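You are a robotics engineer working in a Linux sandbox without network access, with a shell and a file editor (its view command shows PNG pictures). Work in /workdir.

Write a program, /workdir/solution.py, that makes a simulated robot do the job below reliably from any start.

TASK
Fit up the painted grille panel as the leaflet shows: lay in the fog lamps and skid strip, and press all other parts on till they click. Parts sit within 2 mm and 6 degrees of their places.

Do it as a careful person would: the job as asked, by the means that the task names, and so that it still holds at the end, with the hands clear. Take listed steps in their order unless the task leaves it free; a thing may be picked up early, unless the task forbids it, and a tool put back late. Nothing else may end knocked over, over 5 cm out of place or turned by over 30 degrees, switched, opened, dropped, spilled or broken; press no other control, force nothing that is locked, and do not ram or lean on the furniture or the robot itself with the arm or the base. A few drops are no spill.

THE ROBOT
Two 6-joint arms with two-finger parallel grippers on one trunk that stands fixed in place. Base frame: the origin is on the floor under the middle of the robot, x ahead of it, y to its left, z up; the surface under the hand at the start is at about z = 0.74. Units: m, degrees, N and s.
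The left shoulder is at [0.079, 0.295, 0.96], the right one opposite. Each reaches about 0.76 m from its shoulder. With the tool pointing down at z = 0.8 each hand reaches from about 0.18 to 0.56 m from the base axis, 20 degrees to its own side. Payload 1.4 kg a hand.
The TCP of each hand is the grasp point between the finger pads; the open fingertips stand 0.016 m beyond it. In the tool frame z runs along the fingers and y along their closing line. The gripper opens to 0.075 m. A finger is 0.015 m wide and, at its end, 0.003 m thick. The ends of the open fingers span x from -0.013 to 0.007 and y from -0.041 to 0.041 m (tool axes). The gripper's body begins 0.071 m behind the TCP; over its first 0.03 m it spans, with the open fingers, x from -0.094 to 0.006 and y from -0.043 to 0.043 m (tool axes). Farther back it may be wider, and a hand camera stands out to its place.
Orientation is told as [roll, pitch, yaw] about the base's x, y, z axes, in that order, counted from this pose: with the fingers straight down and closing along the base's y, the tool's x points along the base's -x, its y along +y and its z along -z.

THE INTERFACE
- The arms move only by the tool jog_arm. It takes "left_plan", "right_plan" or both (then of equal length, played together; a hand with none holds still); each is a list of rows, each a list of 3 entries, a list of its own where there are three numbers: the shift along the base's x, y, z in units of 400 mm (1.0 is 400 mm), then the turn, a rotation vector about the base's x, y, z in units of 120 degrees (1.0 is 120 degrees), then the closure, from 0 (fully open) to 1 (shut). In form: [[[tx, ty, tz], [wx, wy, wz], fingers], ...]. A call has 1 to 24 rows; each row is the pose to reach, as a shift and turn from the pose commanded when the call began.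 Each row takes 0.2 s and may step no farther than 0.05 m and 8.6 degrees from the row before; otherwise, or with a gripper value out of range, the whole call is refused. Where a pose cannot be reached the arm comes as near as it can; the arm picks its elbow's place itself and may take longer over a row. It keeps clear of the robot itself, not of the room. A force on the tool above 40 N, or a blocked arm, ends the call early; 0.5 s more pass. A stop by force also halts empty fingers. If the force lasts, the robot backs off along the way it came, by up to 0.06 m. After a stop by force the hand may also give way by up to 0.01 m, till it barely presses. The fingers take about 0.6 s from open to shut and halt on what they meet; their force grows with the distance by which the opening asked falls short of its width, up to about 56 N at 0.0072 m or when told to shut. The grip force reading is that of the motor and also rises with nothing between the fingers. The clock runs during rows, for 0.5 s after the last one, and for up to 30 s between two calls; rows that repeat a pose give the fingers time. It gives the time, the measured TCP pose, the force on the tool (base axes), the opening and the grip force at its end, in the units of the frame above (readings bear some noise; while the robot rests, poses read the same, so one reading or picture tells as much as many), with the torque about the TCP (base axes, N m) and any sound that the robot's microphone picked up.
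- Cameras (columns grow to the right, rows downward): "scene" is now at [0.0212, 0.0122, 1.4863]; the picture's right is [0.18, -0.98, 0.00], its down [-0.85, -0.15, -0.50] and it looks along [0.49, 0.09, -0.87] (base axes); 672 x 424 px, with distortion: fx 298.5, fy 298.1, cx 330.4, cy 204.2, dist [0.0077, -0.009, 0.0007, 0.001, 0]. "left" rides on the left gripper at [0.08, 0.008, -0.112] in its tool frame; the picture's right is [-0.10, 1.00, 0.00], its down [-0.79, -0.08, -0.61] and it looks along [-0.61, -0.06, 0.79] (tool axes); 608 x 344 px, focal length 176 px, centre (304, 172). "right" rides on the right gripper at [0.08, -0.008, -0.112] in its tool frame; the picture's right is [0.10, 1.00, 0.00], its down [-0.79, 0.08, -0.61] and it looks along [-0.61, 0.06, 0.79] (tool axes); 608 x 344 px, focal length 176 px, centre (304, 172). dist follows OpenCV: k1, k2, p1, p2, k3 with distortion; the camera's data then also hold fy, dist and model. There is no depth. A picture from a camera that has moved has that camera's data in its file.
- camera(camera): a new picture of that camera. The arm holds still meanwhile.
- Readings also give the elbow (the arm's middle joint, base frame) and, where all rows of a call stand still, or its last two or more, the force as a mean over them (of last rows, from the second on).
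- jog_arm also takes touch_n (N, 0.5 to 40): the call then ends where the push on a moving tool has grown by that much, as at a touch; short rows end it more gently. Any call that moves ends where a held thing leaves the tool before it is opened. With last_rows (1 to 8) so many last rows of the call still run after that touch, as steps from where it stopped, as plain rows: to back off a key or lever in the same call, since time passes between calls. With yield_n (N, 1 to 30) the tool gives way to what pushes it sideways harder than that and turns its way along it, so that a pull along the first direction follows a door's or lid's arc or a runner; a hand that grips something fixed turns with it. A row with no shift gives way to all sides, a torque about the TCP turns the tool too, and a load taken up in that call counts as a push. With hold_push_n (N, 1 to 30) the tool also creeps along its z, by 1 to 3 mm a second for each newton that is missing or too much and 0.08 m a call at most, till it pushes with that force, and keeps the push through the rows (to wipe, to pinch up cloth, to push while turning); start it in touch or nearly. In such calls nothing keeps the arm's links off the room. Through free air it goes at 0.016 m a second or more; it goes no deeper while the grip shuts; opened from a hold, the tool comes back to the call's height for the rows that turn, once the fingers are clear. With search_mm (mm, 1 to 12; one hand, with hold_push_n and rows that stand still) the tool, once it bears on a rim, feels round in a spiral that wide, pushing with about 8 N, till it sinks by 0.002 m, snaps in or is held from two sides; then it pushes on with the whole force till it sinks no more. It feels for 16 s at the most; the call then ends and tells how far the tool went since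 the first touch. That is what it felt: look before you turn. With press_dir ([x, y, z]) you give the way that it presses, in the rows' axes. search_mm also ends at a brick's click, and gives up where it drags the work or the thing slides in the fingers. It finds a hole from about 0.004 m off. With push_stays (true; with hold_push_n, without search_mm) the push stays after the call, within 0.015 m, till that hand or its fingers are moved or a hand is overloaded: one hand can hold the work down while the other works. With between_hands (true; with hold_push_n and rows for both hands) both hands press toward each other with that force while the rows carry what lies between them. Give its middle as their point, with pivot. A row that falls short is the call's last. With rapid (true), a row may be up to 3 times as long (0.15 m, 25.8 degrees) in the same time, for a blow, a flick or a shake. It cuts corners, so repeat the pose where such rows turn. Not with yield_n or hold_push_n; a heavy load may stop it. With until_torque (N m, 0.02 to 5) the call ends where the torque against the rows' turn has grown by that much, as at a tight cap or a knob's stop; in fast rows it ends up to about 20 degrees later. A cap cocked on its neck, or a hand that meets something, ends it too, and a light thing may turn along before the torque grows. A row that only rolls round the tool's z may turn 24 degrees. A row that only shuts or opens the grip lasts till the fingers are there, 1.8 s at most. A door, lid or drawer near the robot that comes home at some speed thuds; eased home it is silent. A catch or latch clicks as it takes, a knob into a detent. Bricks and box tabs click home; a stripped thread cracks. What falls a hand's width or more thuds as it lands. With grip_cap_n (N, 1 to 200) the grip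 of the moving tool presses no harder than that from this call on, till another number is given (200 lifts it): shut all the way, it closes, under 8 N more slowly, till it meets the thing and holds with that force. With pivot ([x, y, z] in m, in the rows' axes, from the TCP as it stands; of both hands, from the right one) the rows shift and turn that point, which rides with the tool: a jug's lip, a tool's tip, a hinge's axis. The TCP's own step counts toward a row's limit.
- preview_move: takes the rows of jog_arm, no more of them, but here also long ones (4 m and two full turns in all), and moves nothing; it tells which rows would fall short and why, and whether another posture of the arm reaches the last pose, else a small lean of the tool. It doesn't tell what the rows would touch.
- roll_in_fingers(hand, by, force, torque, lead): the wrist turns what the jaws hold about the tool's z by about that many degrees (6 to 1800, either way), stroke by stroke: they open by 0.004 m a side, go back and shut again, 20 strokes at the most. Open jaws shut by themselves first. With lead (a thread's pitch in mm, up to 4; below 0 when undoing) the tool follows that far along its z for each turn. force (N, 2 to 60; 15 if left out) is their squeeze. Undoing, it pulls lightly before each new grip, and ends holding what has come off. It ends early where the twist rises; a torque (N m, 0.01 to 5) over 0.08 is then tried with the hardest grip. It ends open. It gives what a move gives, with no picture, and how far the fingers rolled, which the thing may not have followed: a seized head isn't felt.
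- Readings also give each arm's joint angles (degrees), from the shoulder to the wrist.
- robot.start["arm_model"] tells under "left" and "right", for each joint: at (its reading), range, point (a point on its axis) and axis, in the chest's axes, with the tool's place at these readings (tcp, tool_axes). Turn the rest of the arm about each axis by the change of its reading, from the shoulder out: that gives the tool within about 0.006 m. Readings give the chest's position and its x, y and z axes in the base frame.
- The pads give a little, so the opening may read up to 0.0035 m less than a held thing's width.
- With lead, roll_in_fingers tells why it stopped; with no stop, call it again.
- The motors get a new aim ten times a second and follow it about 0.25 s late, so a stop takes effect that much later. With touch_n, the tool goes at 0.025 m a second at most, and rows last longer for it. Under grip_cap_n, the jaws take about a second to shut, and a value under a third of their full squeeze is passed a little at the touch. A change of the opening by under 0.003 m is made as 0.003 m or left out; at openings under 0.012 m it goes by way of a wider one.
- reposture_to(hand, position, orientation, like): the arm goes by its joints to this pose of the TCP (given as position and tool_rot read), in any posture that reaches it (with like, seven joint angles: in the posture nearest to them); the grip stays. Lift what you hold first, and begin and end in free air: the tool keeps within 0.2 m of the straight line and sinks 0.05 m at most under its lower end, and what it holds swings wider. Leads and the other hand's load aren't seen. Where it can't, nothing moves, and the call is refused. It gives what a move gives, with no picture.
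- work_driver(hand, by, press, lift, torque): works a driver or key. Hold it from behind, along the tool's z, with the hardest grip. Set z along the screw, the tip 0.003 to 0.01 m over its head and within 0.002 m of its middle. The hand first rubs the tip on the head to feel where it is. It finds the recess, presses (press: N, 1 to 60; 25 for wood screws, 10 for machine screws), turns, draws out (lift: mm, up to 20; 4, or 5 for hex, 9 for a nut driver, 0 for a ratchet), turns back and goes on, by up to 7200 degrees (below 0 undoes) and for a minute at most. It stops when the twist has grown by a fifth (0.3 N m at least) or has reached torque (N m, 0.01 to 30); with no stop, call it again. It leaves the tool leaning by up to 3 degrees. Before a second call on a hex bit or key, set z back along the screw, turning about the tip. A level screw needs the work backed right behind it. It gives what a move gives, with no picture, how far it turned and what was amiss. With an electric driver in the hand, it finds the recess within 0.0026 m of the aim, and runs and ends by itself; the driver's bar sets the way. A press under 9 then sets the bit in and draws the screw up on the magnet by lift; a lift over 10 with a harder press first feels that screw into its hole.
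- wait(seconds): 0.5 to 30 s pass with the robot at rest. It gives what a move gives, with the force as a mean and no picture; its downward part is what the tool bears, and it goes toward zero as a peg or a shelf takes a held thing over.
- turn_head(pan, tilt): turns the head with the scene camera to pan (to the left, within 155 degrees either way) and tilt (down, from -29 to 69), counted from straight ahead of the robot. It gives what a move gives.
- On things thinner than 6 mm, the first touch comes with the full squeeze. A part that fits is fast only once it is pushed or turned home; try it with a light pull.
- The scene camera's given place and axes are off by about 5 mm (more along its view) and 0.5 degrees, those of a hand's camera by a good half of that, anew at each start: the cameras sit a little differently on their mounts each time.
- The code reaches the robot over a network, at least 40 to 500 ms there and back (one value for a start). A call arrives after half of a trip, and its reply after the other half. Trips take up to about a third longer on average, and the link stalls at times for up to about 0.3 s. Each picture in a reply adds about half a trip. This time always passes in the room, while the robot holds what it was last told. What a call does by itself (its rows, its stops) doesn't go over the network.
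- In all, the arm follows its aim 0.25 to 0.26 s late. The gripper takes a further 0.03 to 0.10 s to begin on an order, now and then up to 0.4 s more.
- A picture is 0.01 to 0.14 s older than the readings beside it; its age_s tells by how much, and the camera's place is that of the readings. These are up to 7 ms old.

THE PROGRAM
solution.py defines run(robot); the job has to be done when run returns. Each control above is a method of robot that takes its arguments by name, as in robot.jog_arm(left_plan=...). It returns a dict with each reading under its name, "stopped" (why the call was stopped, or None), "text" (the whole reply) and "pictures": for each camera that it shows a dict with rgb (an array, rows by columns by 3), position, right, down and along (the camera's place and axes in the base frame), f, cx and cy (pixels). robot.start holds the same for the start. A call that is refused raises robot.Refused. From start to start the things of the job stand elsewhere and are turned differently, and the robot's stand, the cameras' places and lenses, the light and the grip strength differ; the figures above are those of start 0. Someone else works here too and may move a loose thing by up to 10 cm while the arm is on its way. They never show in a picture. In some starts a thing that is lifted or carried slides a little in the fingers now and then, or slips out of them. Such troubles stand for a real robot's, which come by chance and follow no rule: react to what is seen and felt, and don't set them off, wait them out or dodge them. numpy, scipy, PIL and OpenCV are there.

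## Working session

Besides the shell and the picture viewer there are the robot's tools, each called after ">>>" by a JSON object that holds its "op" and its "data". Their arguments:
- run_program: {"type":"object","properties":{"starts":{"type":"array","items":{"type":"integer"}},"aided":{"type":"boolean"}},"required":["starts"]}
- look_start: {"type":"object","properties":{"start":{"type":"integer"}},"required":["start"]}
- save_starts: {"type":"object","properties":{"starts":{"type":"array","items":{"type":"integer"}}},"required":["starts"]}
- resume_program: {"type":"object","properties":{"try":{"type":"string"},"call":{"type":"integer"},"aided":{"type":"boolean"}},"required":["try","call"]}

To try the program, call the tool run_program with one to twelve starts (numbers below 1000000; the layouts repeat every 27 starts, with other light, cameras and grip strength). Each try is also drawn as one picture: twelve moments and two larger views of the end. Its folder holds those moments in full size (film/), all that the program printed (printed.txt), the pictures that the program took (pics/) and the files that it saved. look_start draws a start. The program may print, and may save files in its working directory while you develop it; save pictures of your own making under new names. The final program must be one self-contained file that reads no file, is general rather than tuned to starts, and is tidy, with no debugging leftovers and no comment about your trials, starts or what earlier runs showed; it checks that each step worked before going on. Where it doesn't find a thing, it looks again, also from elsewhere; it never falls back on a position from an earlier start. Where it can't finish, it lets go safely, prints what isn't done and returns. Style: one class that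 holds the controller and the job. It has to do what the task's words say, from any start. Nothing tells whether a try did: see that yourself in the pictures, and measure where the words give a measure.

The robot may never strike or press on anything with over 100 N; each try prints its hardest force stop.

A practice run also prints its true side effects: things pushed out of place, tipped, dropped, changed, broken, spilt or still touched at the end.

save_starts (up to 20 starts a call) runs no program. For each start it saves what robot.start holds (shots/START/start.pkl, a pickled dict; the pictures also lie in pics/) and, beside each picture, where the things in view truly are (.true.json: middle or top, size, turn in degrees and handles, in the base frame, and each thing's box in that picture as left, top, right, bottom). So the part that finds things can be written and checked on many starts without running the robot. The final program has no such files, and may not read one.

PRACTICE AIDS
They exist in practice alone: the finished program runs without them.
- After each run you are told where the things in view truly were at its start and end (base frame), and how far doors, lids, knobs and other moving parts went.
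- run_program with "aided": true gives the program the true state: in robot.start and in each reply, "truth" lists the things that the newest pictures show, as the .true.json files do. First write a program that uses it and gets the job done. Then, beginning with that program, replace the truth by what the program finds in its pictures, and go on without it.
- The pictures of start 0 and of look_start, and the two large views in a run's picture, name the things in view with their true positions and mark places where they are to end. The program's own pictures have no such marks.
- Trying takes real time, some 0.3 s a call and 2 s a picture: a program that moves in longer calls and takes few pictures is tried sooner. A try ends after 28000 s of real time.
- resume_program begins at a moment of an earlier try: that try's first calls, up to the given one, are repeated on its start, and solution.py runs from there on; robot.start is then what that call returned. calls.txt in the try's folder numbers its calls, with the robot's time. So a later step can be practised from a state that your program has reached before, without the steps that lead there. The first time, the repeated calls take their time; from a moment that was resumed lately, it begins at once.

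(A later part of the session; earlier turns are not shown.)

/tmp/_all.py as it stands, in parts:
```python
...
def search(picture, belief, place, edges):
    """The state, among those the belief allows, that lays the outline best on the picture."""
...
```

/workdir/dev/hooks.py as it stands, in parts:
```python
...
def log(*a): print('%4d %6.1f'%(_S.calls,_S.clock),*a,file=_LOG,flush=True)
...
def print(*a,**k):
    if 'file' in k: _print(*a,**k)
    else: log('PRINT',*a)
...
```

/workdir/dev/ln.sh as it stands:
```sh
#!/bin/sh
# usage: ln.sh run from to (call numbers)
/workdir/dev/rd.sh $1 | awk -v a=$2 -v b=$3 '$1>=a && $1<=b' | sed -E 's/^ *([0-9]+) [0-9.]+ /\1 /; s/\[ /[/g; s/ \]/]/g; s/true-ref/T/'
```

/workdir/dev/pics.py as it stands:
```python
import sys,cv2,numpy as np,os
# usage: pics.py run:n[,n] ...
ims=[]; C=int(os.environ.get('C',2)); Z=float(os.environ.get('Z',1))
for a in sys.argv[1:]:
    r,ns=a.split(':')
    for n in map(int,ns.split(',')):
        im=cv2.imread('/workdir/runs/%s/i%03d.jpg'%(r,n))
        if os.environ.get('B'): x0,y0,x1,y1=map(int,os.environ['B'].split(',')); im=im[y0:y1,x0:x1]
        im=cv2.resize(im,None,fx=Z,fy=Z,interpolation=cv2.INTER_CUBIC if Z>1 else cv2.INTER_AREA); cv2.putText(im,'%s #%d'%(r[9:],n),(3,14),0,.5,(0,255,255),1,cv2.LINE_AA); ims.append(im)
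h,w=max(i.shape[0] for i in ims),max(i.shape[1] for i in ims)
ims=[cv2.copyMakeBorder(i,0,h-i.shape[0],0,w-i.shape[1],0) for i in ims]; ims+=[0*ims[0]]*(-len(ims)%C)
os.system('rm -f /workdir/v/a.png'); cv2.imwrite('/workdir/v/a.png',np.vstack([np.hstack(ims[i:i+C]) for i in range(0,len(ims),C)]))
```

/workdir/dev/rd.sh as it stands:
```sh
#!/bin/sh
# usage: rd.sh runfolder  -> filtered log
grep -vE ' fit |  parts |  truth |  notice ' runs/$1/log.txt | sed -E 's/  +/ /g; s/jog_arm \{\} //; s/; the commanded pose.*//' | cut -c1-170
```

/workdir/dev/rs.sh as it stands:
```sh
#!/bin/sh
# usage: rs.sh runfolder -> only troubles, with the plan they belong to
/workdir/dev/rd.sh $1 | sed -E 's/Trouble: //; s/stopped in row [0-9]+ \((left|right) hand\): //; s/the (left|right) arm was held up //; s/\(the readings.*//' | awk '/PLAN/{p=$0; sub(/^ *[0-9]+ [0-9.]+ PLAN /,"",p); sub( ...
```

>>> {"op": "run_program", "data": {"starts": [198,211,215,200,201,205,210,212,191,194,195,199], "aided": true}}

```text
start 198: the program ran to its end; ended at 1434 s after 469 calls; force stops 0; side effects: none; picture: runs/027_start198/film.png
truly, at the start (base frame, m): fog lamp middle [0.473, 0.398, 0.758], turned -162.0 degrees; fog lamp middle [0.602, 0.408, 0.758], turned 7.0 degrees; skid strip middle [0.57, -0.414, 0.746], turned 0.0 degrees; longest chrome slat middle [0.385, 0.139, 0.747], turned 87.0 degrees; long chrome slat middle [0.416, -0.122, 0.747], turned -88.0 degrees; short chrome slat middle [0.371, -0.123, 0.747], turned -91.0 degrees; shortest chrome slat middle [0.444, 0.102, 0.747], turned -92.0 degrees; lamp ring middle [0.525, 0.317, 0.749], turned 167.0 degrees; lamp ring middle [0.766, 0.366, 0.749], turned 173.0 degrees; running lamp middle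 [0.617, 0.317, 0.749], turned 0.0 degrees; running lamp middle [0.424, 0.486, 0.749], turned -37.0 degrees; parking sensor middle [0.562, -0.307, 0.75], turned 131.0 degrees; parking sensor middle [0.511, -0.273, 0.75], turned -95.0 degrees; radar cover middle [0.76, -0.224, 0.748], turned -7.0 degrees; front camera middle [0.502, -0.511, 0.751], turned -147.0 degrees; towing eye cover middle [0.685, -0.337, 0.748], turned -173.0 degrees
truly, at the end (base frame, m): fog lamp middle [0.473, 0.398, 0.758], turned -162.0 degrees; fog lamp middle [0.522, 0.439, 0.758], turned -1.0 degrees; skid strip middle [0.57, -0.414, 0.746], turned 0.0 degrees; longest chrome slat middle [0.638, 0.014, 0.771], turned 89.0 degrees; long chrome slat middle [0.416, -0.122, 0.747], turned -88.0 degrees; short chrome slat middle [0.371, -0.123, 0.747], turned -91.0 degrees; shortest chrome slat middle [0.444, 0.102, 0.747], turned -92.0 degrees; lamp ring middle [0.525, 0.317, 0.749], turned 167.0 degrees; lamp ring middle [0.566, 0.407, 0.749], turned 119.0 degrees; running lamp middle [0.617, 0.317, 0.749], turned 0.0 degrees; running lamp middle [0.424, 0.486, 0.749], turned -37.0 degrees; parking sensor middle [0.562, -0.307, 0.75], turned 131.0 degrees; parking sensor middle [0.511, -0.273, 0.75], turned -95.0 degrees; radar cover middle [0.582, -0.351, 0.749], turned 40.0 degrees; front camera middle [0.502, -0.511, 0.751], turned -147.0 degrees; towing eye cover middle [0.685, -0.337, 0.748], turned -173.0 degrees

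start 211: the program ran to its end; ended at 2391 s after 1170 calls; force stops 0; side effects: none; picture: runs/027_start211/film.png
truly, at the start (base frame, m): fog lamp middle [0.619, 0.261, 0.758], turned -122.0 degrees; fog lamp middle [0.735, 0.225, 0.758], turned 125.0 degrees; skid strip middle [0.673, -0.553, 0.746], turned -8.0 degrees; longest chrome slat middle [0.368, 0.023, 0.747], turned -92.0 degrees; long chrome slat middle [0.462, -0.066, 0.747], turned 93.0 degrees; short chrome slat middle [0.379, -0.233, 0.747], turned -88.0 degrees; shortest chrome slat middle [0.419, -0.092, 0.747], turned 97.0 degrees; lamp ring middle [0.759, 0.115, 0.749], turned -134.0 degrees; lamp ring middle [0.704, 0.359, 0.749], turned -141.0 degrees; running lamp middle [0.465, 0.259, 0.749], turned -176.0 degrees; running lamp middle [0.414, 0.191, 0.749], turned -113.0 degrees; parking sensor middle [0.615, -0.424, 0.75], turned -18.0 degrees; parking sensor middle [0.418, -0.258, 0.75], turned -92.0 degrees; radar cover middle [0.384, -0.527, 0.748], turned 94.0 degrees; front camera middle [0.539, -0.424, 0.751], turned 180.0 degrees; towing eye cover middle [0.34, -0.281, 0.748], turned 103.0 degrees
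truly, at the end (base frame, m): fog lamp middle [0.579, 0.099, 0.776], turned -152.0 degrees; fog lamp middle [0.589, -0.273, 0.776], turned -112.0 degrees; skid strip middle [0.496, -0.089, 0.777], turned 92.0 degrees; longest chrome slat middle [0.656, -0.085, 0.779], turned -88.0 degrees; long chrome slat middle [0.628, -0.086, 0.779], turned -88.0 degrees; short chrome slat middle [0.6, -0.087, 0.779], turned 92.0 degrees; shortest chrome slat middle [0.572, -0.087, 0.779], turned -88.0 degrees; lamp ring middle [0.579, 0.099, 0.783], turned 148.0 degrees; lamp ring middle [0.589, -0.273, 0.783], turned -52.0 degrees; running lamp middle [0.645, 0.103, 0.776], turned -88.0 degrees; running lamp middle [0.655, -0.273, 0.776], turned 92.0 degrees; parking sensor middle [0.545, 0.036, 0.772], turned 63.0 degrees; parking sensor middle [0.551, -0.212, 0.772], turned -44.0 degrees; radar cover middle [0.532, -0.028, 0.775], turned 92.0 degrees; front camera middle [0.534, -0.088, 0.775], turned 92.0 degrees; towing eye cover middle [0.536, -0.148, 0.775], turned -72.0 degrees

start 215: the program ran to its end; ended at 2104 s after 970 calls; force stops 0; side effects: none; picture: runs/027_start215/film.png
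truly, at the start (base frame, m): fog lamp middle [0.646, 0.175, 0.758], turned 99.0 degrees; fog lamp middle [0.692, 0.305, 0.758], turned 106.0 degrees; skid strip middle [0.581, -0.487, 0.746], turned -100.0 degrees; longest chrome slat middle [0.334, 0.155, 0.747], turned -89.0 degrees; long chrome slat middle [0.342, -0.19, 0.747], turned -90.0 degrees; short chrome slat middle [0.284, -0.181, 0.747], turned -107.0 degrees; shortest chrome slat middle [0.372, 0.126, 0.747], turned -91.0 degrees; lamp ring middle [0.563, 0.243, 0.749], turned -85.0 degrees; lamp ring middle [0.55, 0.363, 0.749], turned -78.0 degrees; running lamp middle [0.457, 0.241, 0.749], turned -133.0 degrees; running lamp middle [0.388, 0.275, 0.749], turned -109.0 degrees; parking sensor middle [0.633, 0.002, 0.75], turned -70.0 degrees; parking sensor middle [0.641, -0.075, 0.75], turned 21.0 degrees; radar cover middle [0.51, -0.418, 0.748], turned -4.0 degrees; front camera middle [0.31, -0.544, 0.751], turned 91.0 degrees; towing eye cover middle [0.431, -0.611, 0.748], turned 126.0 degrees
truly, at the end (base frame, m): fog lamp middle [0.525, 0.108, 0.776], turned 3.0 degrees; fog lamp middle [0.506, -0.263, 0.776], turned 56.0 degrees; skid strip middle [0.428, -0.073, 0.777], turned 87.0 degrees; longest chrome slat middle [0.588, -0.082, 0.779], turned -93.0 degrees; long chrome slat middle [0.56, -0.08, 0.779], turned 87.0 degrees; short chrome slat middle [0.532, -0.079, 0.779], turned 87.0 degrees; shortest chrome slat middle [0.504, -0.077, 0.779], turned -93.0 degrees; lamp ring middle [0.507, -0.264, 0.783], turned -37.0 degrees; lamp ring middle [0.525, 0.108, 0.783], turned -82.0 degrees; running lamp middle [0.572, -0.269, 0.776], turned 87.0 degrees; running lamp middle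 [0.591, 0.107, 0.776], turned -93.0 degrees; parking sensor middle [0.474, -0.2, 0.772], turned 150.0 degrees; parking sensor middle [0.486, 0.048, 0.772], turned 88.0 degrees; radar cover middle [0.469, -0.016, 0.775], turned 87.0 degrees; front camera middle [0.466, -0.075, 0.775], turned 87.0 degrees; towing eye cover middle [0.463, -0.135, 0.775], turned -160.0 degrees

start 200: the program ran to its end; ended at 3420 s after 1152 calls; force stops 0; side effects: none; picture: runs/027_start200/film.png
truly, at the start (base frame, m): fog lamp middle [0.676, 0.255, 0.758], turned -93.0 degrees; fog lamp middle [0.596, 0.466, 0.758], turned -154.0 degrees; skid strip middle [0.53, -0.316, 0.746], turned 2.0 degrees; longest chrome slat middle [0.37, 0.332, 0.747], turned -93.0 degrees; long chrome slat middle [0.353, 0.079, 0.747], turned -87.0 degrees; short chrome slat middle [0.297, 0.039, 0.747], turned -95.0 degrees; shortest chrome slat middle [0.306, 0.3, 0.747], turned -112.0 degrees; lamp ring middle [0.571, 0.599, 0.749], turned 104.0 degrees; lamp ring middle [0.359, 0.639, 0.749], turned -117.0 degrees; running lamp middle [0.474, 0.593, 0.749], turned -19.0 degrees; running lamp middle [0.525, 0.488, 0.749], turned -70.0 degrees; parking sensor middle [0.656, 0.13, 0.75], turned -70.0 degrees; parking sensor middle [0.545, -0.07, 0.75], turned -49.0 degrees; radar cover middle [0.276, -0.278, 0.748], turned -170.0 degrees; front camera middle [0.695, 0.001, 0.751], turned 133.0 degrees; towing eye cover middle [0.439, -0.094, 0.748], turned -144.0 degrees
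truly, at the end (base frame, m): fog lamp middle [0.52, -0.005, 0.776], turned -77.0 degrees; fog lamp middle [0.524, 0.367, 0.776], turned -141.0 degrees; skid strip middle [0.53, -0.316, 0.746], turned 2.0 degrees; longest chrome slat middle [0.594, 0.18, 0.779], turned -91.0 degrees; long chrome slat middle [0.566, 0.181, 0.779], turned -91.0 degrees; short chrome slat middle [0.538, 0.181, 0.779], turned 89.0 degrees; shortest chrome slat middle [0.51, 0.182, 0.779], turned -91.0 degrees; lamp ring middle [0.52, -0.005, 0.783], turned 71.0 degrees; lamp ring middle [0.525, 0.367, 0.783], turned -130.0 degrees; running lamp middle [0.586, -0.008, 0.776], turned -91.0 degrees; running lamp middle [0.591, 0.368, 0.776], turned -91.0 degrees; parking sensor middle [0.488, 0.306, 0.772], turned -4.0 degrees; parking sensor middle [0.484, 0.058, 0.772], turned -87.0 degrees; radar cover middle [0.276, -0.278, 0.748], turned -170.0 degrees; front camera middle [0.699, 0.096, 0.753], turned 139.0 degrees; towing eye cover middle [0.471, 0.122, 0.775], turned -47.0 degrees

start 201: the program ran to its end; ended at 1982 s after 753 calls; force stops 0; side effects: none; picture: runs/027_start201/film.png
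truly, at the start (base frame, m): fog lamp middle [0.574, 0.31, 0.758], turned 47.0 degrees; fog lamp middle [0.209, 0.452, 0.758], turned 142.0 degrees; skid strip middle [0.369, -0.372, 0.746], turned 6.0 degrees; longest chrome slat middle [0.194, 0.277, 0.747], turned -83.0 degrees; long chrome slat middle [0.18, 0.02, 0.747], turned -89.0 degrees; short chrome slat middle [0.238, -0.065, 0.747], turned -84.0 degrees; shortest chrome slat middle [0.291, 0.147, 0.747], turned -78.0 degrees; lamp ring middle [0.385, 0.408, 0.749], turned 113.0 degrees; lamp ring middle [0.572, 0.545, 0.749], turned -141.0 degrees; running lamp middle [0.633, 0.479, 0.749], turned -162.0 degrees; running lamp middle [0.267, 0.32, 0.749], turned 120.0 degrees; parking sensor middle [0.447, -0.452, 0.75], turned 43.0 degrees; parking sensor middle [0.551, -0.221, 0.75], turned -57.0 degrees; radar cover middle [0.472, -0.292, 0.748], turned 19.0 degrees; front camera middle [0.394, -0.283, 0.751], turned -46.0 degrees; towing eye cover middle [0.369, -0.163, 0.748], turned -145.0 degrees
truly, at the end (base frame, m): fog lamp middle [0.403, 0.272, 0.776], turned 101.0 degrees; fog lamp middle [0.436, -0.098, 0.776], turned -8.0 degrees; skid strip middle [0.369, -0.372, 0.746], turned 6.0 degrees; longest chrome slat middle [0.491, 0.094, 0.779], turned 95.0 degrees; long chrome slat middle [0.464, 0.091, 0.779], turned -85.0 degrees; short chrome slat middle [0.436, 0.089, 0.779], turned -85.0 degrees; shortest chrome slat middle [0.408, 0.086, 0.779], turned -85.0 degrees; lamp ring middle [0.403, 0.273, 0.783], turned 165.0 degrees; lamp ring middle [0.436, -0.098, 0.783], turned -88.0 degrees; running lamp middle [0.469, 0.281, 0.776], turned -84.0 degrees; running lamp middle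 [0.314, 0.364, 0.748], turned 116.0 degrees; parking sensor middle [0.447, -0.452, 0.75], turned 43.0 degrees; parking sensor middle [0.551, -0.231, 0.75], turned -37.0 degrees; radar cover middle [0.472, -0.292, 0.748], turned 19.0 degrees; front camera middle [0.394, -0.283, 0.751], turned -46.0 degrees; towing eye cover middle [0.369, -0.163, 0.748], turned -145.0 degrees

start 205: the program ran to its end; ended at 2146 s after 1040 calls; force stops 0; side effects: none; picture: runs/027_start205/film.png
truly, at the start (base frame, m): fog lamp middle [0.472, 0.463, 0.758], turned 18.0 degrees; fog lamp middle [0.714, 0.333, 0.758], turned -36.0 degrees; skid strip middle [0.348, -0.435, 0.746], turned -5.0 degrees; longest chrome slat middle [0.263, 0.232, 0.747], turned -99.0 degrees; long chrome slat middle [0.26, -0.111, 0.747], turned 84.0 degrees; short chrome slat middle [0.21, -0.119, 0.747], turned -88.0 degrees; shortest chrome slat middle [0.323, 0.208, 0.747], turned -79.0 degrees; lamp ring middle [0.564, 0.329, 0.749], turned -18.0 degrees; lamp ring middle [0.368, 0.348, 0.749], turned -88.0 degrees; running lamp middle [0.649, 0.431, 0.749], turned -93.0 degrees; running lamp middle [0.465, 0.321, 0.749], turned 111.0 degrees; parking sensor middle [0.603, -0.139, 0.75], turned -3.0 degrees; parking sensor middle [0.376, -0.368, 0.75], turned -77.0 degrees; radar cover middle [0.544, -0.411, 0.748], turned -120.0 degrees; front camera middle [0.453, -0.291, 0.751], turned 139.0 degrees; towing eye cover middle [0.342, -0.531, 0.748], turned 23.0 degrees
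truly, at the end (base frame, m): fog lamp middle [0.461, 0.178, 0.776], turned -70.0 degrees; fog lamp middle [0.428, -0.192, 0.776], turned -81.0 degrees; skid strip middle [0.357, 0.001, 0.777], turned 85.0 degrees; longest chrome slat middle [0.517, -0.013, 0.779], turned -95.0 degrees; long chrome slat middle [0.489, -0.011, 0.779], turned 85.0 degrees; short chrome slat middle [0.461, -0.008, 0.779], turned -95.0 degrees; shortest chrome slat middle [0.433, -0.006, 0.779], turned -95.0 degrees; lamp ring middle [0.461, 0.178, 0.783], turned 47.0 degrees; lamp ring middle [0.429, -0.192, 0.783], turned -68.0 degrees; running lamp middle [0.494, -0.2, 0.776], turned 85.0 degrees; running lamp middle [0.527, 0.175, 0.776], turned -95.0 degrees; parking sensor middle [0.42, 0.12, 0.772], turned 34.0 degrees; parking sensor middle [0.398, -0.127, 0.772], turned -176.0 degrees; radar cover middle [0.4, 0.057, 0.775], turned -95.0 degrees; front camera middle [0.395, -0.003, 0.775], turned 85.0 degrees; towing eye cover middle [0.39, -0.062, 0.775], turned 112.0 degrees

start 210: the program ran to its end; ended at 1941 s after 965 calls; force stops 0; side effects: none; picture: runs/027_start210/film.png
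truly, at the start (base frame, m): fog lamp middle [0.523, 0.491, 0.758], turned -163.0 degrees; fog lamp middle [0.585, 0.307, 0.758], turned 121.0 degrees; skid strip middle [0.503, -0.423, 0.746], turned -170.0 degrees; longest chrome slat middle [0.265, 0.175, 0.747], turned -82.0 degrees; long chrome slat middle [0.36, -0.095, 0.747], turned -90.0 degrees; short chrome slat middle [0.231, 0.102, 0.747], turned -88.0 degrees; shortest chrome slat middle [0.326, 0.114, 0.747], turned -84.0 degrees; lamp ring middle [0.607, 0.404, 0.749], turned -91.0 degrees; lamp ring middle [0.363, 0.496, 0.749], turned 35.0 degrees; running lamp middle [0.264, 0.343, 0.749], turned -143.0 degrees; running lamp middle [0.423, 0.397, 0.749], turned -95.0 degrees; parking sensor middle [0.596, 0.145, 0.75], turned 77.0 degrees; parking sensor middle [0.689, -0.169, 0.75], turned 36.0 degrees; radar cover middle [0.311, -0.207, 0.748], turned 77.0 degrees; front camera middle [0.633, -0.008, 0.751], turned -158.0 degrees; towing eye cover middle [0.612, -0.065, 0.748], turned 42.0 degrees
truly, at the end (base frame, m): fog lamp middle [0.448, 0.245, 0.776], turned 67.0 degrees; fog lamp middle [0.49, -0.125, 0.776], turned 36.0 degrees; skid strip middle [0.381, 0.05, 0.777], turned -84.0 degrees; longest chrome slat middle [0.54, 0.068, 0.779], turned -84.0 degrees; long chrome slat middle [0.513, 0.065, 0.779], turned -84.0 degrees; short chrome slat middle [0.485, 0.062, 0.779], turned -84.0 degrees; shortest chrome slat middle [0.457, 0.059, 0.779], turned -84.0 degrees; lamp ring middle [0.49, -0.125, 0.783], turned -97.0 degrees; lamp ring middle [0.448, 0.245, 0.783], turned 2.0 degrees; running lamp middle [0.556, -0.119, 0.776], turned 96.0 degrees; running lamp middle [0.513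, 0.254, 0.776], turned 97.0 degrees; parking sensor middle [0.419, 0.179, 0.772], turned 102.0 degrees; parking sensor middle [0.447, -0.067, 0.772], turned 31.0 degrees; radar cover middle [0.412, 0.114, 0.775], turned 96.0 degrees; front camera middle [0.419, 0.054, 0.775], turned 96.0 degrees; towing eye cover middle [0.426, -0.005, 0.775], turned 7.0 degrees

start 212: the program ran to its end; ended at 2205 s after 977 calls; force stops 0; side effects: none; picture: runs/027_start212/film.png
truly, at the start (base frame, m): fog lamp middle [0.662, 0.241, 0.758], turned 6.0 degrees; fog lamp middle [0.649, 0.079, 0.758], turned -46.0 degrees; skid strip middle [0.546, -0.439, 0.746], turned 0.0 degrees; longest chrome slat middle [0.271, 0.142, 0.747], turned -95.0 degrees; long chrome slat middle [0.506, -0.222, 0.747], turned 176.0 degrees; short chrome slat middle [0.284, -0.102, 0.747], turned -93.0 degrees; shortest chrome slat middle [0.336, 0.182, 0.747], turned 65.0 degrees; lamp ring middle [0.548, 0.33, 0.749], turned -98.0 degrees; lamp ring middle [0.53, 0.479, 0.749], turned 153.0 degrees; running lamp middle [0.606, 0.419, 0.749], turned 101.0 degrees; running lamp middle [0.359, 0.363, 0.749], turned -48.0 degrees; parking sensor middle [0.367, -0.108, 0.75], turned -148.0 degrees; parking sensor middle [0.648, -0.168, 0.75], turned 12.0 degrees; radar cover middle [0.592, -0.289, 0.748], turned 37.0 degrees; front camera middle [0.712, -0.169, 0.751], turned 68.0 degrees; towing eye cover middle [0.347, -0.171, 0.748], turned 36.0 degrees
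truly, at the end (base frame, m): fog lamp middle [0.51, 0.213, 0.776], turned -3.0 degrees; fog lamp middle [0.49, -0.159, 0.776], turned -58.0 degrees; skid strip middle [0.412, 0.031, 0.777], turned 87.0 degrees; longest chrome slat middle [0.572, 0.023, 0.779], turned 87.0 degrees; long chrome slat middle [0.544, 0.024, 0.779], turned -93.0 degrees; short chrome slat middle [0.516, 0.026, 0.779], turned -93.0 degrees; shortest chrome slat middle [0.488, 0.027, 0.779], turned 87.0 degrees; lamp ring middle [0.51, 0.212, 0.783], turned -99.0 degrees; lamp ring middle [0.49, -0.159, 0.783], turned 34.0 degrees; running lamp middle [0.556, -0.165, 0.776], turned -93.0 degrees; running lamp middle [0.576, 0.211, 0.776], turned -93.0 degrees; parking sensor middle [0.457, -0.095, 0.772], turned -146.0 degrees; parking sensor middle [0.47, 0.152, 0.772], turned 30.0 degrees; radar cover middle [0.453, 0.089, 0.775], turned 87.0 degrees; front camera middle [0.45, 0.029, 0.775], turned 87.0 degrees; towing eye cover middle [0.447, -0.031, 0.775], turned -129.0 degrees

start 191: the program ran to its end; ended at 2009 s after 945 calls; force stops 0; side effects: none; picture: runs/027_start191/film.png
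truly, at the start (base frame, m): fog lamp middle [0.622, 0.053, 0.758], turned 76.0 degrees; fog lamp middle [0.505, 0.275, 0.758], turned 63.0 degrees; skid strip middle [0.567, -0.399, 0.746], turned -12.0 degrees; longest chrome slat middle [0.292, 0.1, 0.747], turned -75.0 degrees; long chrome slat middle [0.333, -0.155, 0.747], turned -85.0 degrees; short chrome slat middle [0.281, -0.146, 0.747], turned -94.0 degrees; shortest chrome slat middle [0.239, 0.069, 0.747], turned -90.0 degrees; lamp ring middle [0.429, 0.486, 0.749], turned -76.0 degrees; lamp ring middle [0.424, 0.357, 0.749], turned -1.0 degrees; running lamp middle [0.638, 0.343, 0.749], turned 78.0 degrees; running lamp middle [0.317, 0.309, 0.749], turned -162.0 degrees; parking sensor middle [0.463, -0.266, 0.75], turned -155.0 degrees; parking sensor middle [0.535, -0.561, 0.75], turned -81.0 degrees; radar cover middle [0.355, -0.531, 0.748], turned -90.0 degrees; front camera middle [0.381, -0.246, 0.751], turned 37.0 degrees; towing eye cover middle [0.534, -0.256, 0.748], turned 147.0 degrees
truly, at the end (base frame, m): fog lamp middle [0.495, -0.186, 0.776], turned 78.0 degrees; fog lamp middle [0.462, 0.184, 0.776], turned 7.0 degrees; skid strip middle [0.391, -0.009, 0.777], turned 95.0 degrees; longest chrome slat middle [0.551, 0.005, 0.779], turned -85.0 degrees; long chrome slat middle [0.523, 0.003, 0.779], turned -85.0 degrees; short chrome slat middle [0.495, 0.0, 0.779], turned 95.0 degrees; shortest chrome slat middle [0.467, -0.002, 0.779], turned -85.0 degrees; lamp ring middle [0.496, -0.186, 0.783], turned -16.0 degrees; lamp ring middle [0.462, 0.184, 0.783], turned 123.0 degrees; running lamp middle [0.562, -0.182, 0.776], turned -85.0 degrees; running lamp middle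 [0.528, 0.192, 0.776], turned -85.0 degrees; parking sensor middle [0.454, -0.128, 0.772], turned -30.0 degrees; parking sensor middle [0.432, 0.119, 0.772], turned 12.0 degrees; radar cover middle [0.424, 0.054, 0.775], turned -85.0 degrees; front camera middle [0.429, -0.006, 0.775], turned 95.0 degrees; towing eye cover middle [0.434, -0.065, 0.775], turned -112.0 degrees

start 194: the program ran to its end; ended at 2509 s after 1049 calls; force stops 1, the hardest at 40 N; side effects: none; picture: runs/027_start194/film.png
truly, at the start (base frame, m): fog lamp middle [0.457, 0.374, 0.758], turned -24.0 degrees; fog lamp middle [0.695, 0.438, 0.758], turned -128.0 degrees; skid strip middle [0.492, -0.457, 0.746], turned 1.0 degrees; longest chrome slat middle [0.344, 0.116, 0.747], turned -84.0 degrees; long chrome slat middle [0.301, -0.002, 0.747], turned -88.0 degrees; short chrome slat middle [0.414, -0.089, 0.747], turned 79.0 degrees; shortest chrome slat middle [0.411, 0.121, 0.747], turned -79.0 degrees; lamp ring middle [0.443, 0.259, 0.749], turned 27.0 degrees; lamp ring middle [0.631, 0.249, 0.749], turned -113.0 degrees; running lamp middle [0.382, 0.435, 0.749], turned 115.0 degrees; running lamp middle [0.364, 0.322, 0.749], turned -80.0 degrees; parking sensor middle [0.334, -0.22, 0.75], turned 55.0 degrees; parking sensor middle [0.605, -0.407, 0.75], turned 126.0 degrees; radar cover middle [0.398, -0.255, 0.748], turned 125.0 degrees; front camera middle [0.531, -0.276, 0.751], turned -59.0 degrees; towing eye cover middle [0.737, -0.281, 0.748], turned 17.0 degrees
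truly, at the end (base frame, m): fog lamp middle [0.542, 0.165, 0.776], turned -42.0 degrees; fog lamp middle [0.548, -0.207, 0.776], turned 118.0 degrees; skid strip middle [0.457, -0.022, 0.777], turned 91.0 degrees; longest chrome slat middle [0.617, -0.02, 0.779], turned -89.0 degrees; long chrome slat middle [0.589, -0.02, 0.779], turned -89.0 degrees; short chrome slat middle [0.561, -0.021, 0.779], turned -89.0 degrees; shortest chrome slat middle [0.533, -0.021, 0.779], turned -89.0 degrees; lamp ring middle [0.542, 0.165, 0.783], turned -132.0 degrees; lamp ring middle [0.548, -0.207, 0.783], turned 179.0 degrees; running lamp middle [0.614, -0.208, 0.776], turned -89.0 degrees; running lamp middle [0.608, 0.168, 0.776], turned -89.0 degrees; parking sensor middle [0.511, -0.145, 0.772], turned -73.0 degrees; parking sensor middle [0.507, 0.103, 0.772], turned -140.0 degrees; radar cover middle [0.494, 0.039, 0.775], turned 91.0 degrees; front camera middle [0.495, -0.021, 0.775], turned 91.0 degrees; towing eye cover middle [0.496, -0.081, 0.775], turned 53.0 degrees

start 195: the program ran to its end; ended at 1813 s after 945 calls; force stops 0; side effects: none; picture: runs/027_start195/film.png
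truly, at the start (base frame, m): fog lamp middle [0.381, 0.221, 0.758], turned -4.0 degrees; fog lamp middle [0.618, 0.233, 0.758], turned 109.0 degrees; skid strip middle [0.512, -0.475, 0.746], turned -6.0 degrees; longest chrome slat middle [0.316, 0.128, 0.747], turned -89.0 degrees; long chrome slat middle [0.331, -0.161, 0.747], turned -103.0 degrees; short chrome slat middle [0.266, -0.173, 0.747], turned 83.0 degrees; shortest chrome slat middle [0.366, 0.08, 0.747], turned -100.0 degrees; lamp ring middle [0.443, 0.301, 0.749], turned -146.0 degrees; lamp ring middle [0.641, 0.34, 0.749], turned -129.0 degrees; running lamp middle [0.548, 0.375, 0.749], turned 132.0 degrees; running lamp middle [0.375, 0.417, 0.749], turned 123.0 degrees; parking sensor middle [0.321, -0.475, 0.75], turned -125.0 degrees; parking sensor middle [0.73, -0.283, 0.75], turned 139.0 degrees; radar cover middle [0.66, -0.201, 0.748], turned 95.0 degrees; front camera middle [0.609, -0.193, 0.751], turned -77.0 degrees; towing eye cover middle [0.565, -0.388, 0.748], turned 172.0 degrees
truly, at the end (base frame, m): fog lamp middle [0.517, 0.13, 0.776], turned 37.0 degrees; fog lamp middle [0.492, -0.242, 0.776], turned -28.0 degrees; skid strip middle [0.417, -0.05, 0.777], turned 86.0 degrees; longest chrome slat middle [0.576, -0.061, 0.779], turned -94.0 degrees; long chrome slat middle [0.548, -0.059, 0.779], turned -94.0 degrees; short chrome slat middle [0.52, -0.057, 0.779], turned 86.0 degrees; shortest chrome slat middle [0.492, -0.055, 0.779], turned -94.0 degrees; lamp ring middle [0.517, 0.13, 0.783], turned -109.0 degrees; lamp ring middle [0.491, -0.241, 0.783], turned 77.0 degrees; running lamp middle [0.557, -0.248, 0.776], turned -94.0 degrees; running lamp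 middle [0.583, 0.127, 0.776], turned 86.0 degrees; parking sensor middle [0.46, -0.177, 0.772], turned -15.0 degrees; parking sensor middle [0.477, 0.07, 0.772], turned 38.0 degrees; radar cover middle [0.459, 0.008, 0.775], turned 86.0 degrees; front camera middle [0.455, -0.052, 0.775], turned 86.0 degrees; towing eye cover middle [0.45, -0.112, 0.775], turned 37.0 degrees

start 199: the program ran to its end; ended at 2154 s after 1018 calls; force stops 1, the hardest at 40 N; side effects: none; picture: runs/027_start199/film.png
truly, at the start (base frame, m): fog lamp middle [0.4, 0.4, 0.758], turned -20.0 degrees; fog lamp middle [0.478, 0.257, 0.758], turned -146.0 degrees; skid strip middle [0.494, -0.474, 0.746], turned -5.0 degrees; longest chrome slat middle [0.266, 0.169, 0.747], turned 70.0 degrees; long chrome slat middle [0.209, -0.386, 0.747], turned -98.0 degrees; short chrome slat middle [0.261, -0.162, 0.747], turned -94.0 degrees; shortest chrome slat middle [0.361, 0.209, 0.747], turned -84.0 degrees; lamp ring middle [0.645, 0.155, 0.749], turned 6.0 degrees; running lamp middle [0.565, 0.447, 0.749], turned -94.0 degrees; running lamp middle [0.662, 0.245, 0.749], turned -21.0 degrees; parking sensor middle [0.648, -0.18, 0.75], turned 37.0 degrees; parking sensor middle [0.313, -0.206, 0.75], turned -94.0 degrees; radar cover middle [0.33, -0.062, 0.748], turned 124.0 degrees; front camera middle [0.457, -0.355, 0.751], turned -113.0 degrees; towing eye cover middle [0.243, 0.0, 0.748], turned 137.0 degrees; push rivet middle [0.632, -0.289, 0.746], turned -4.0 degrees
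truly, at the end (base frame, m): fog lamp middle [0.493, 0.147, 0.776], turned -58.0 degrees; fog lamp middle [0.466, -0.224, 0.776], turned 87.0 degrees; skid strip middle [0.392, -0.032, 0.777], turned 86.0 degrees; longest chrome slat middle [0.552, -0.044, 0.779], turned 86.0 degrees; long chrome slat middle [0.524, -0.042, 0.779], turned 86.0 degrees; short chrome slat middle [0.496, -0.039, 0.779], turned -94.0 degrees; shortest chrome slat middle [0.468, -0.037, 0.779], turned -94.0 degrees; lamp ring middle [0.494, 0.147, 0.783], turned 67.0 degrees; lamp ring middle [0.466, -0.224, 0.783], turned -155.0 degrees; running lamp middle [0.56, 0.144, 0.776], turned 86.0 degrees; running lamp middle [0.532, -0.231, 0.776], turned -94.0 degrees; parking sensor middle [0.453, 0.088, 0.772], turned -78.0 degrees; parking sensor middle [0.435, -0.159, 0.772], turned -85.0 degrees; radar cover middle [0.435, 0.025, 0.775], turned 86.0 degrees; front camera middle [0.43, -0.035, 0.775], turned 86.0 degrees; towing eye cover middle [0.425, -0.094, 0.775], turned 101.0 degrees
```

```bash
cd /workdir; for d in runs/027_*; do echo "== $(basename $d)"; dev/rs.sh $(basename $d) | grep -v LOOKROUND | cut -c1-165; done
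```

```text
== 027_start191
 619 1326.1 the front camera isn't where it was seen. <sight #147> cam right cost 125 at [ 375.3 -235.7] [ 0 -2 -50] -> [ 0 -2 126] w26 STOP [ 326.5 -221.6] #146
 945 2008.6 END fitted 20 clicks 17 fails 3 real 1587 cpu 94
== 027_start194
 179 474.2 (the force on the tool passed its limit at 40 N  <sight #45> s2 right cost 51 at [421.5 -85.5] [ 0 0 80] -> [ 0 0 97] w12 STOP [391.3 -53.3] #43
1049 2508.1 END fitted 20 clicks 17 fails 2 real 1894 cpu 101
== 027_start195
 67 164.0 the longest chrome slat isn't where it was seen. <sight #20> s4 right cost 17 at [316.5 132. ] [ 0 -36 91] -> [ 0 -36 86] w12 seat #19
 123 262.8 (the held thing left the tool <picked #33> s3 right cost 9 at [ 331.5 -157.5] [ 0 -20 76] -> [ 0 -20 86] w12 seat #30
 945 1812.8 END fitted 20 clicks 17 fails 2 real 1488 cpu 100
== 027_start198
 128 338.0 the longest chrome slat isn't where it was seen. <sight #29> s4 right cost 68 at [384. 138.] [ 0 -28 87] -> [-27 -25 101] w12 seat #28
 137 360.9 the longest chrome slat isn't where it was seen. <sight #31> s4 right cost 68 at [414. 205.5] [ 0 -32 88] -> [-23 -30 101] w12 seat #30
 183 459.7 the longest chrome slat didn't click. <press s4> s4 right cost 68 at [414. 205.5] [ 0 -28 88] -> [-27 -25 101] w12 seat #32
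 197 486.0 the longest chrome slat didn't click. <press s4> 
 469 1433.2 END fitted 0 clicks 0 fails 12 real 981 cpu 192
== 027_start199
 49 146.1 (the force on the tool passed its limit at 40 N  <sight #17> s4 left cost 43 at [264. 160.5] [ 0 0 70] -> [ 0 0 -85] w12 STOP [315. 116.5] #16
 505 1112.9 the running lamp isn't where it was seen. <sight #122> run right cost 0 at [309. 81.] [ 0 -4 72] -> [ 0 -4 -94] w16 seat #121
1018 2154.0 END fitted 20 clicks 17 fails 2 real 1701 cpu 114
== 027_start200
 80 242.7 the front camera isn't where it was seen. <sight #23> cam right cost 231 at [684.5 -10.6] [ 0 -54 42] -> [ 0 -54 86] w26 STOP [ 510. -262.7] #22
1064 3119.6 the front camera isn't where it was seen. <sight #281> cam left cost 288 at [715.4 93.4] [-21 -35 21] -> [-21 -35 -55] w27 STOP [374.3 273.1] #280
1152 3419.7 END fitted 13 clicks 11 fails 30 real 2253 cpu 383
== 027_start201
 753 1981.4 END fitted 9 clicks 7 fails 10 real 1479 cpu 227
== 027_start205
 546 1139.1 (the held thing left the tool <sight #131> tow right cost 0 at [ 342. -531.] [ 0 0 48] -> [ 0 0 -35] w31 seat #129
 803 1662.5 the fingers missed the push rivet. <sight #192> rivet right cost 156 at [ 213.6 -271.9] [ -2 20 -35] -> [ -2 20 -69] w19 STOP [ 389.4 -387.4] #191 
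 824 1705.8 the fingers don't get round the push rivet. <sight #196> rivet right cost 199 at [ 216.4 -267.7] [ 2 25 35] -> [ 2 25 -68] w19 STOP [ 319. -434.9] #193 
 921 1898.6 the fingers don't get round the push rivet. <sight #214> rivet right cost 243 at [ 173.8 -324.4] [-25 10 -81] -> [ 4 9 -81] w18 STOP [ 285.6 -195. ] #211
 952 1960.4 the fingers don't get round the push rivet. <sight #218> rivet right cost 263 at [ 175.2 -324.1] [26 3 81] -> [-2 -3 71] w22 STOP [ 373. -292.6] #215 
 973 2004.5 the fingers don't get round the push rivet. <sight #222> rivet right cost 314 at [ 173.3 -322.7] [27 4 80] -> [ -1 -4 -90] w23 STOP [ 283.6 -243.1] #219 
1005 2066.2 the fingers don't get round the push rivet. <sight #226> rivet right cost 337 at [ 173.9 -324. ] [29 8 84] -> [ 0 6 60] w21 STOP [ 408.3 -357.5] #223 
1027 2110.2 (out of reach). <sight #229> rivet right cost 378 at [ 173.1 -324. ] [33 17 90] -> [ 3 18 97] w21 STOP [270.8 6.4] #227 
1035 2134.2 (out of reach). <plan> rivet right cost 386 at [ 171.4 -322.5] [-36 -24 -88] -> [ -5 -21 100] w24 STOP [ 290.3 -254.7] #230 
1037 2137.9 Not done: push rivet <plan> 
1040 2145.2 END fitted 19 clicks 16 fails 9 real 1655 cpu 115
== 027_start210
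 576 1159.3 the fingers missed the towing eye cover. <sight #140> tow right cost 25 at [607.5 -66. ] [ 0 -32 26] -> [ 0 -32 6] w31 seat #138
 965 1940.6 END fitted 20 clicks 17 fails 1 real 1545 cpu 111
== 027_start211
1170 2390.6 END fitted 20 clicks 17 fails 0 real 1900 cpu 117
== 027_start212
 73 214.9 the longest chrome slat isn't where it was seen. <sight #21> s4 right cost 20 at [268.5 133.5] [ 0 -36 85] -> [ 0 -36 87] w12 seat #20
 80 234.7 the longest chrome slat isn't where it was seen. <sight #23> s4 right cost 22 at [267. 130.5] [ 0 -32 85] -> [ 0 -32 87] w12 seat #22
 89 257.8 the longest chrome slat isn't where it was seen. <sight #25> s4 right cost 23 at [268.5 133.5] [ 0 -36 85] -> [ -5 -36 90] w12 seat #24
 178 464.7 the long chrome slat isn't where it was seen. <sight #49> s3 right cost 17 at [ 502.5 -232.5] [ 0 -24 -4] -> [ 0 -24 87] w12 seat #48
 977 2204.7 END fitted 20 clicks 17 fails 4 real 1722 cpu 95
== 027_start215
 970 2103.8 END fitted 20 clicks 17 fails 0 real 1645 cpu 97
```

```bash
cd /workdir; dev/ln.sh 027_start198 145 205 | grep -v notice | cut -c1-140; dev/rd.sh 027_start201 | grep -E "PLAN run|SURVEY|truth|LOOKR" | sed -E 's/ (fog|ring|s[1-4]|sens|radar|cam|tow|strip|rivet)[/0-9]*\([^)]*\)[twp][0-9.]*//g' | cut -c1-150 | tail -12 | head -9;  Z=1.3 B=100,20,510,200 C=3 python3 dev/pics.py 027_start198:37,38,39,40,41,42
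```

```text
146 sight #33 [7.3 -1.1 16.2 0.3 -0.2 0.6] T [0.1 1.1 0.] yaw 88 tilt 0
148 felt 0.0 True
149 sight #34 [-2.3 0.1 -5.8 -0. 0.1 0.] T [0.5 1.5 0.] yaw 88 tilt 0
155 picked #35 gap 11.0 grip [-0.6 -0. 0.4 -0.1 -0.2 -0.2] T [1.2 1.3 0.3] yaw 87 tilt 0
157 #36 at [0.5 -8.4 18.4 0.1 0.5 -0.1] Fz -1 T [2. 1.3 21.4] yaw 89 tilt 24
159 #37 at [1.1 -7.2 15.8 -0.1 0. 0.1] Fz -0 T [1. 2.3 17.4] yaw 89 tilt 24
163 #38 at [-1. 3.2 3.9 0.9 0.4 0.4] Fz 6 T [-3. 0.3 3.4] yaw 89 tilt 23
165 #39 at [-0.4 1.5 3.7 0.5 0.1 0.3] Fz 2 T [-2. 1.3 3.4] yaw 89 tilt 23
165 inserted s4
182 press s4 left L46/-0 [11, 20, 20, 8] NOCLICK
183 PRINT Trouble: the longest chrome slat didn't click.
196 press s4 left L43/-0 [12, 18, 21, 8] NOCLICK
197 PRINT Trouble: the longest chrome slat didn't click.
 508 1117.3 LOOKROUND running lamp
 548 1256.8 SURVEY #131 {'run': -1, 'sens': -1, 'cam': -1, 'radar': -1, 'rivet': -3} extra 0 block 1
 548 1256.8 LOOKROUND running lamp
 571 1339.4 LOOKROUND running lamp
 608 1458.7 SURVEY #149 {'run': -1, 'sens': -2, 'cam': -1, 'radar': -1, 'rivet': -2} extra 0 block 1
 608 1458.7 LOOKROUND running lamp
 646 1593.1 SURVEY #160 {'run': -1, 'sens': -2, 'cam': -1, 'radar': -1, 'rivet': -2} extra 0 block 1
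 646 1593.1 LOOKROUND running lamp
 682 1721.0 SURVEY #171 {'run': -1, 'sens': -1, 'cam': -1, 'rivet': -2} extra 0 block 1
```

View /workdir/v/a.png

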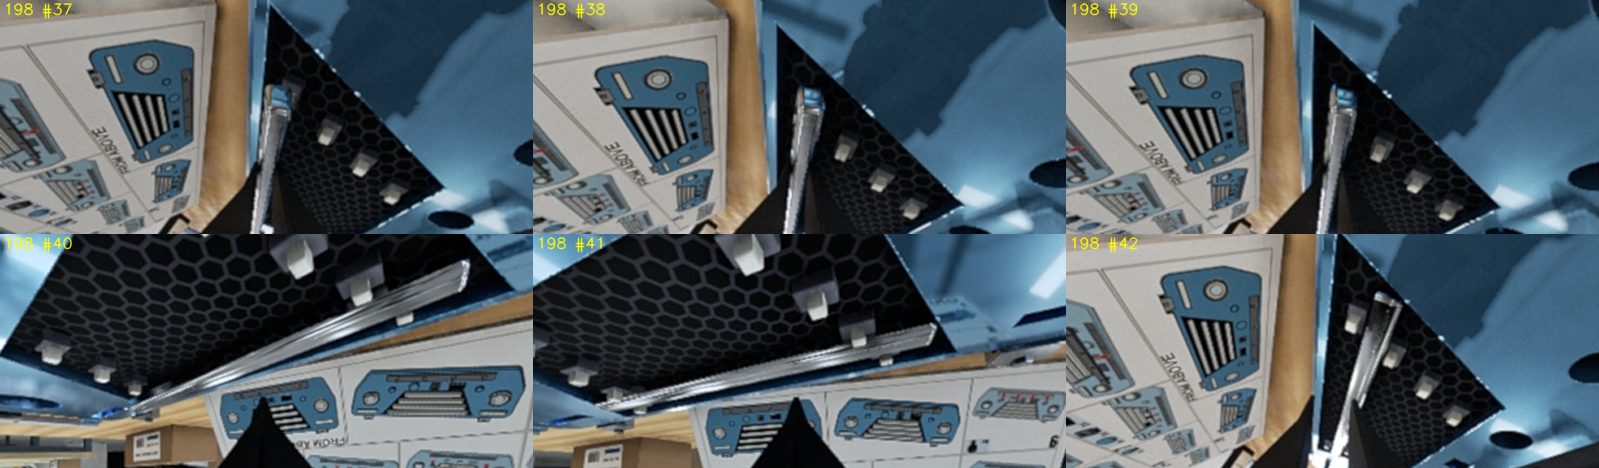

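```bash
cd /workdir && cat > dev/lastat.py <<'E'
import re,glob,sys,collections,numpy as np
from scipy.spatial.transform import Rotation as Ro
np.set_printoptions(precision=1,suppress=True,linewidth=200)
S=collections.defaultdict(list)
for f in sorted(sum((glob.glob(f'/workdir/runs/{r}_*/log.txt') for r in sys.argv[1:]),[])):
    for l in open(f):
        m=re.search(r'PLAN (\w+).*-> \[(.*?)\]',l)
        if m: A=[]; a=-np.arcsin(Ro.from_euler('xyz',np.array(m[2].split(),float),degrees=True).as_matrix()[2,1])
        m=re.search(r' at \[(.*?)\] Fz',l)
        if m:
            x,y,z=np.array(m[1].split(),float)[:3]
            if not A: a=abs(a)*-np.sign(y)
            A.append([x,y*np.cos(a)+z*np.sin(a),z*np.cos(a)-y*np.sin(a)])
        m=re.search(r'inserted (\w+)',l)
        if m:
            S['slat' if m[1][1].isdigit() else m[1]].append([*A[-2],*A[-1],len(A)-3])
            if abs(a)>.1: print(f[-11:-8],m[1],'lean %.0f'%np.degrees(a),np.array(A[2:])[-6:,1:].ravel())
for k,v in S.items():
    v=np.array(v); p=lambda i:np.percentile(v[:,i],[0,50,90,100]); print(k,len(v),'z1',p(2),'z2',p(5),'y1',p(1),'y2',p(4),'looks',np.bincount(v[:,6].astype(int))[1:])
E
python3 dev/lastat.py 027; dev/rd.sh 027_start201 | grep -E "PLAN run|truth" | sed -E 's/ (fog|ring|s[1-4]|sens|radar|cam|tow|strip|rivet)[/0-9]*\([^)]*\)[twp][0-9.]*//g' | cut -c1-150 | head -6; dev/ln.sh 027_start200 40 140 | grep -E "PLAN|sight|felt|picked|PRINT" | cut -c1-130 | head
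```

```text
194 s4 lean 16 [-0.1  1.  -0.3  1.1]
194 s3 lean 8 [-0.2  3.3 -0.8  3.4 -0.2  2.9 -0.7  2.9 -0.4  2.3 -0.7  2.7]
198 s4 lean 24 [4.5 2.2 2.9 2.8]
211 s4 lean 20 [1.6 1.  0.8 0.9]
211 s3 lean 12 [-0.7 -1.3 -0.7 -1.2]
211 s2 lean 8 [0.2 2.6 1.  2.9 0.4 2.7 1.  2.9 0.4 2.2 0.7 2.9]
212 s4 lean -8 [-3.8  5.1 -4.2  4.8 -5.9  4.5 -9.2  2.7  0.5  2.6  0.4  3.5]
215 s4 lean 8 [0.4 1.9 0.2 2.7]
slat 45 z1 [-1.9  0.2  2.1  2.6] z2 [-1.9  0.3  2.7  3.5] y1 [-0.8  0.1  0.9  4.5] y2 [-0.7  0.1  0.7  2.9] looks [37  1  2  1  2  0  0  0  1  0  0  0  0  0  1]
fog 22 z1 [-0.5  1.3  4.   8.5] z2 [-0.8  0.   1.4  2.6] y1 [-0.7 -0.1  0.5  0.7] y2 [-1.  -0.2  0.5  0.7] looks [22]
ring 22 z1 [-2.6  0.3  0.6  0.9] z2 [-2.2  0.2  0.6  0.9] y1 [-0.8  0.1  0.4  0.6] y2 [-0.7 -0.   0.3  0.5] looks [22]
run 21 z1 [-0.1  0.9  1.6  2.3] z2 [0.3 1.1 1.8 2.2] y1 [-0.7 -0.3  0.6  1.1] y2 [-1.   0.3  0.7  1.7] looks [16  2  2  0  1]
sens 20 z1 [-0.4  0.9  3.3 10.1] z2 [-0.4  0.8  1.2  2.2] y1 [-1.3 -0.1  0.4  0.5] y2 [-0.4 -0.   0.4  0.5] looks [19  0  0  1]
tow 10 z1 [-0.1  0.7  1.1  1.1] z2 [0.2 0.9 1.1 1.1] y1 [-0.7 -0.2  0.2  0.3] y2 [-0.6 -0.2  0.   0.2] looks [10]
cam 9 z1 [1.8 3.9 4.9 5.4] z2 [0.5 2.1 2.6 2.9] y1 [-2.5 -0.5  0.6  0.6] y2 [-0.6  0.3  1.6  1.7] looks [8 0 0 1]
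radar 9 z1 [0.1 1.1 2.3 2.5] z2 [0.2 1.1 2.3 2.8] y1 [-0.7 -0.4  1.2  1.7] y2 [-0.6  0.1  1.3  1.9] looks [7 0 1 0 1]
strip 9 z1 [-2.8  0.3  2.4  6.6] z2 [-2.3  0.4  2.9  6.3] y1 [-2.8  0.1  1.7  2. ] y2 [-2.1  0.3  0.7  1.6] looks [0 0 4 2 0 0 2 0 0 0 0 0 0 0 0 0 0 0 0 0 0 0 0 0 0 0 0 0 0 0 0 0 0 0 0 0 0 0 0 0 0 0 1]
rivet 35 z1 [ 4.6  7.7 10.2 12.5] z2 [2.8 4.  4.7 5.1] y1 [-1.   0.3  0.7  1.3] y2 [-0.3  0.1  0.5  0.8] looks [35]
 467 1041.0 PLAN run left cost 9 at [634.5 477. ] [ 0 -32 18] -> [ 0 -32 95] w16 seat #111 true-ref [-1.5 2. -0.5] yaw -162 tilt 0
49 PLAN rivet left cost 45 at [247.6 -166.2] [0 11 49] -> [0 11 -162] w16 STOP [395.5 -64.8] #17 
52 sight #18 [-6.8 -0.6 24.8 -0.8 -0.1 3.1] 
54 felt 3.7 True
55 sight #19 [0.7 -0.5 -3.6 0.4 0.1 -0.2] 
60 picked #19 gap 14.4 grip [1.1 -0. -1.9 0.1 0. 0.] 
74 PLAN cam right cost 231 at [684.5 -10.6] [0 -54 42] -> [0 -54 86] w26 STOP [510. -262.7] #22 T [0.5 2.5 0.] yaw 133 tilt 90
80 sight #23 [25.9 -8.9 18.2 1. 0.4 -0.5] T [30.5 64.5 0.] yaw 136 tilt 90
80 PRINT Trouble: the front camera isn't where it was seen.
92 PLAN cam left cost 474 at [714.4 49.6] [-39 -33 51] -> [-39 -33 -27] w34 STOP [296.5 198.8] #26 T [0.5 4.5 0.] yaw 136 tilt 90
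109 PLAN cam left cost 378 at [706.9 108.1] [-30 -34 46] -> [-30 -34 -5] w32 STOP [360.5 -257.6] #29 T [1. 3. 0.] yaw 132 tilt 90
```

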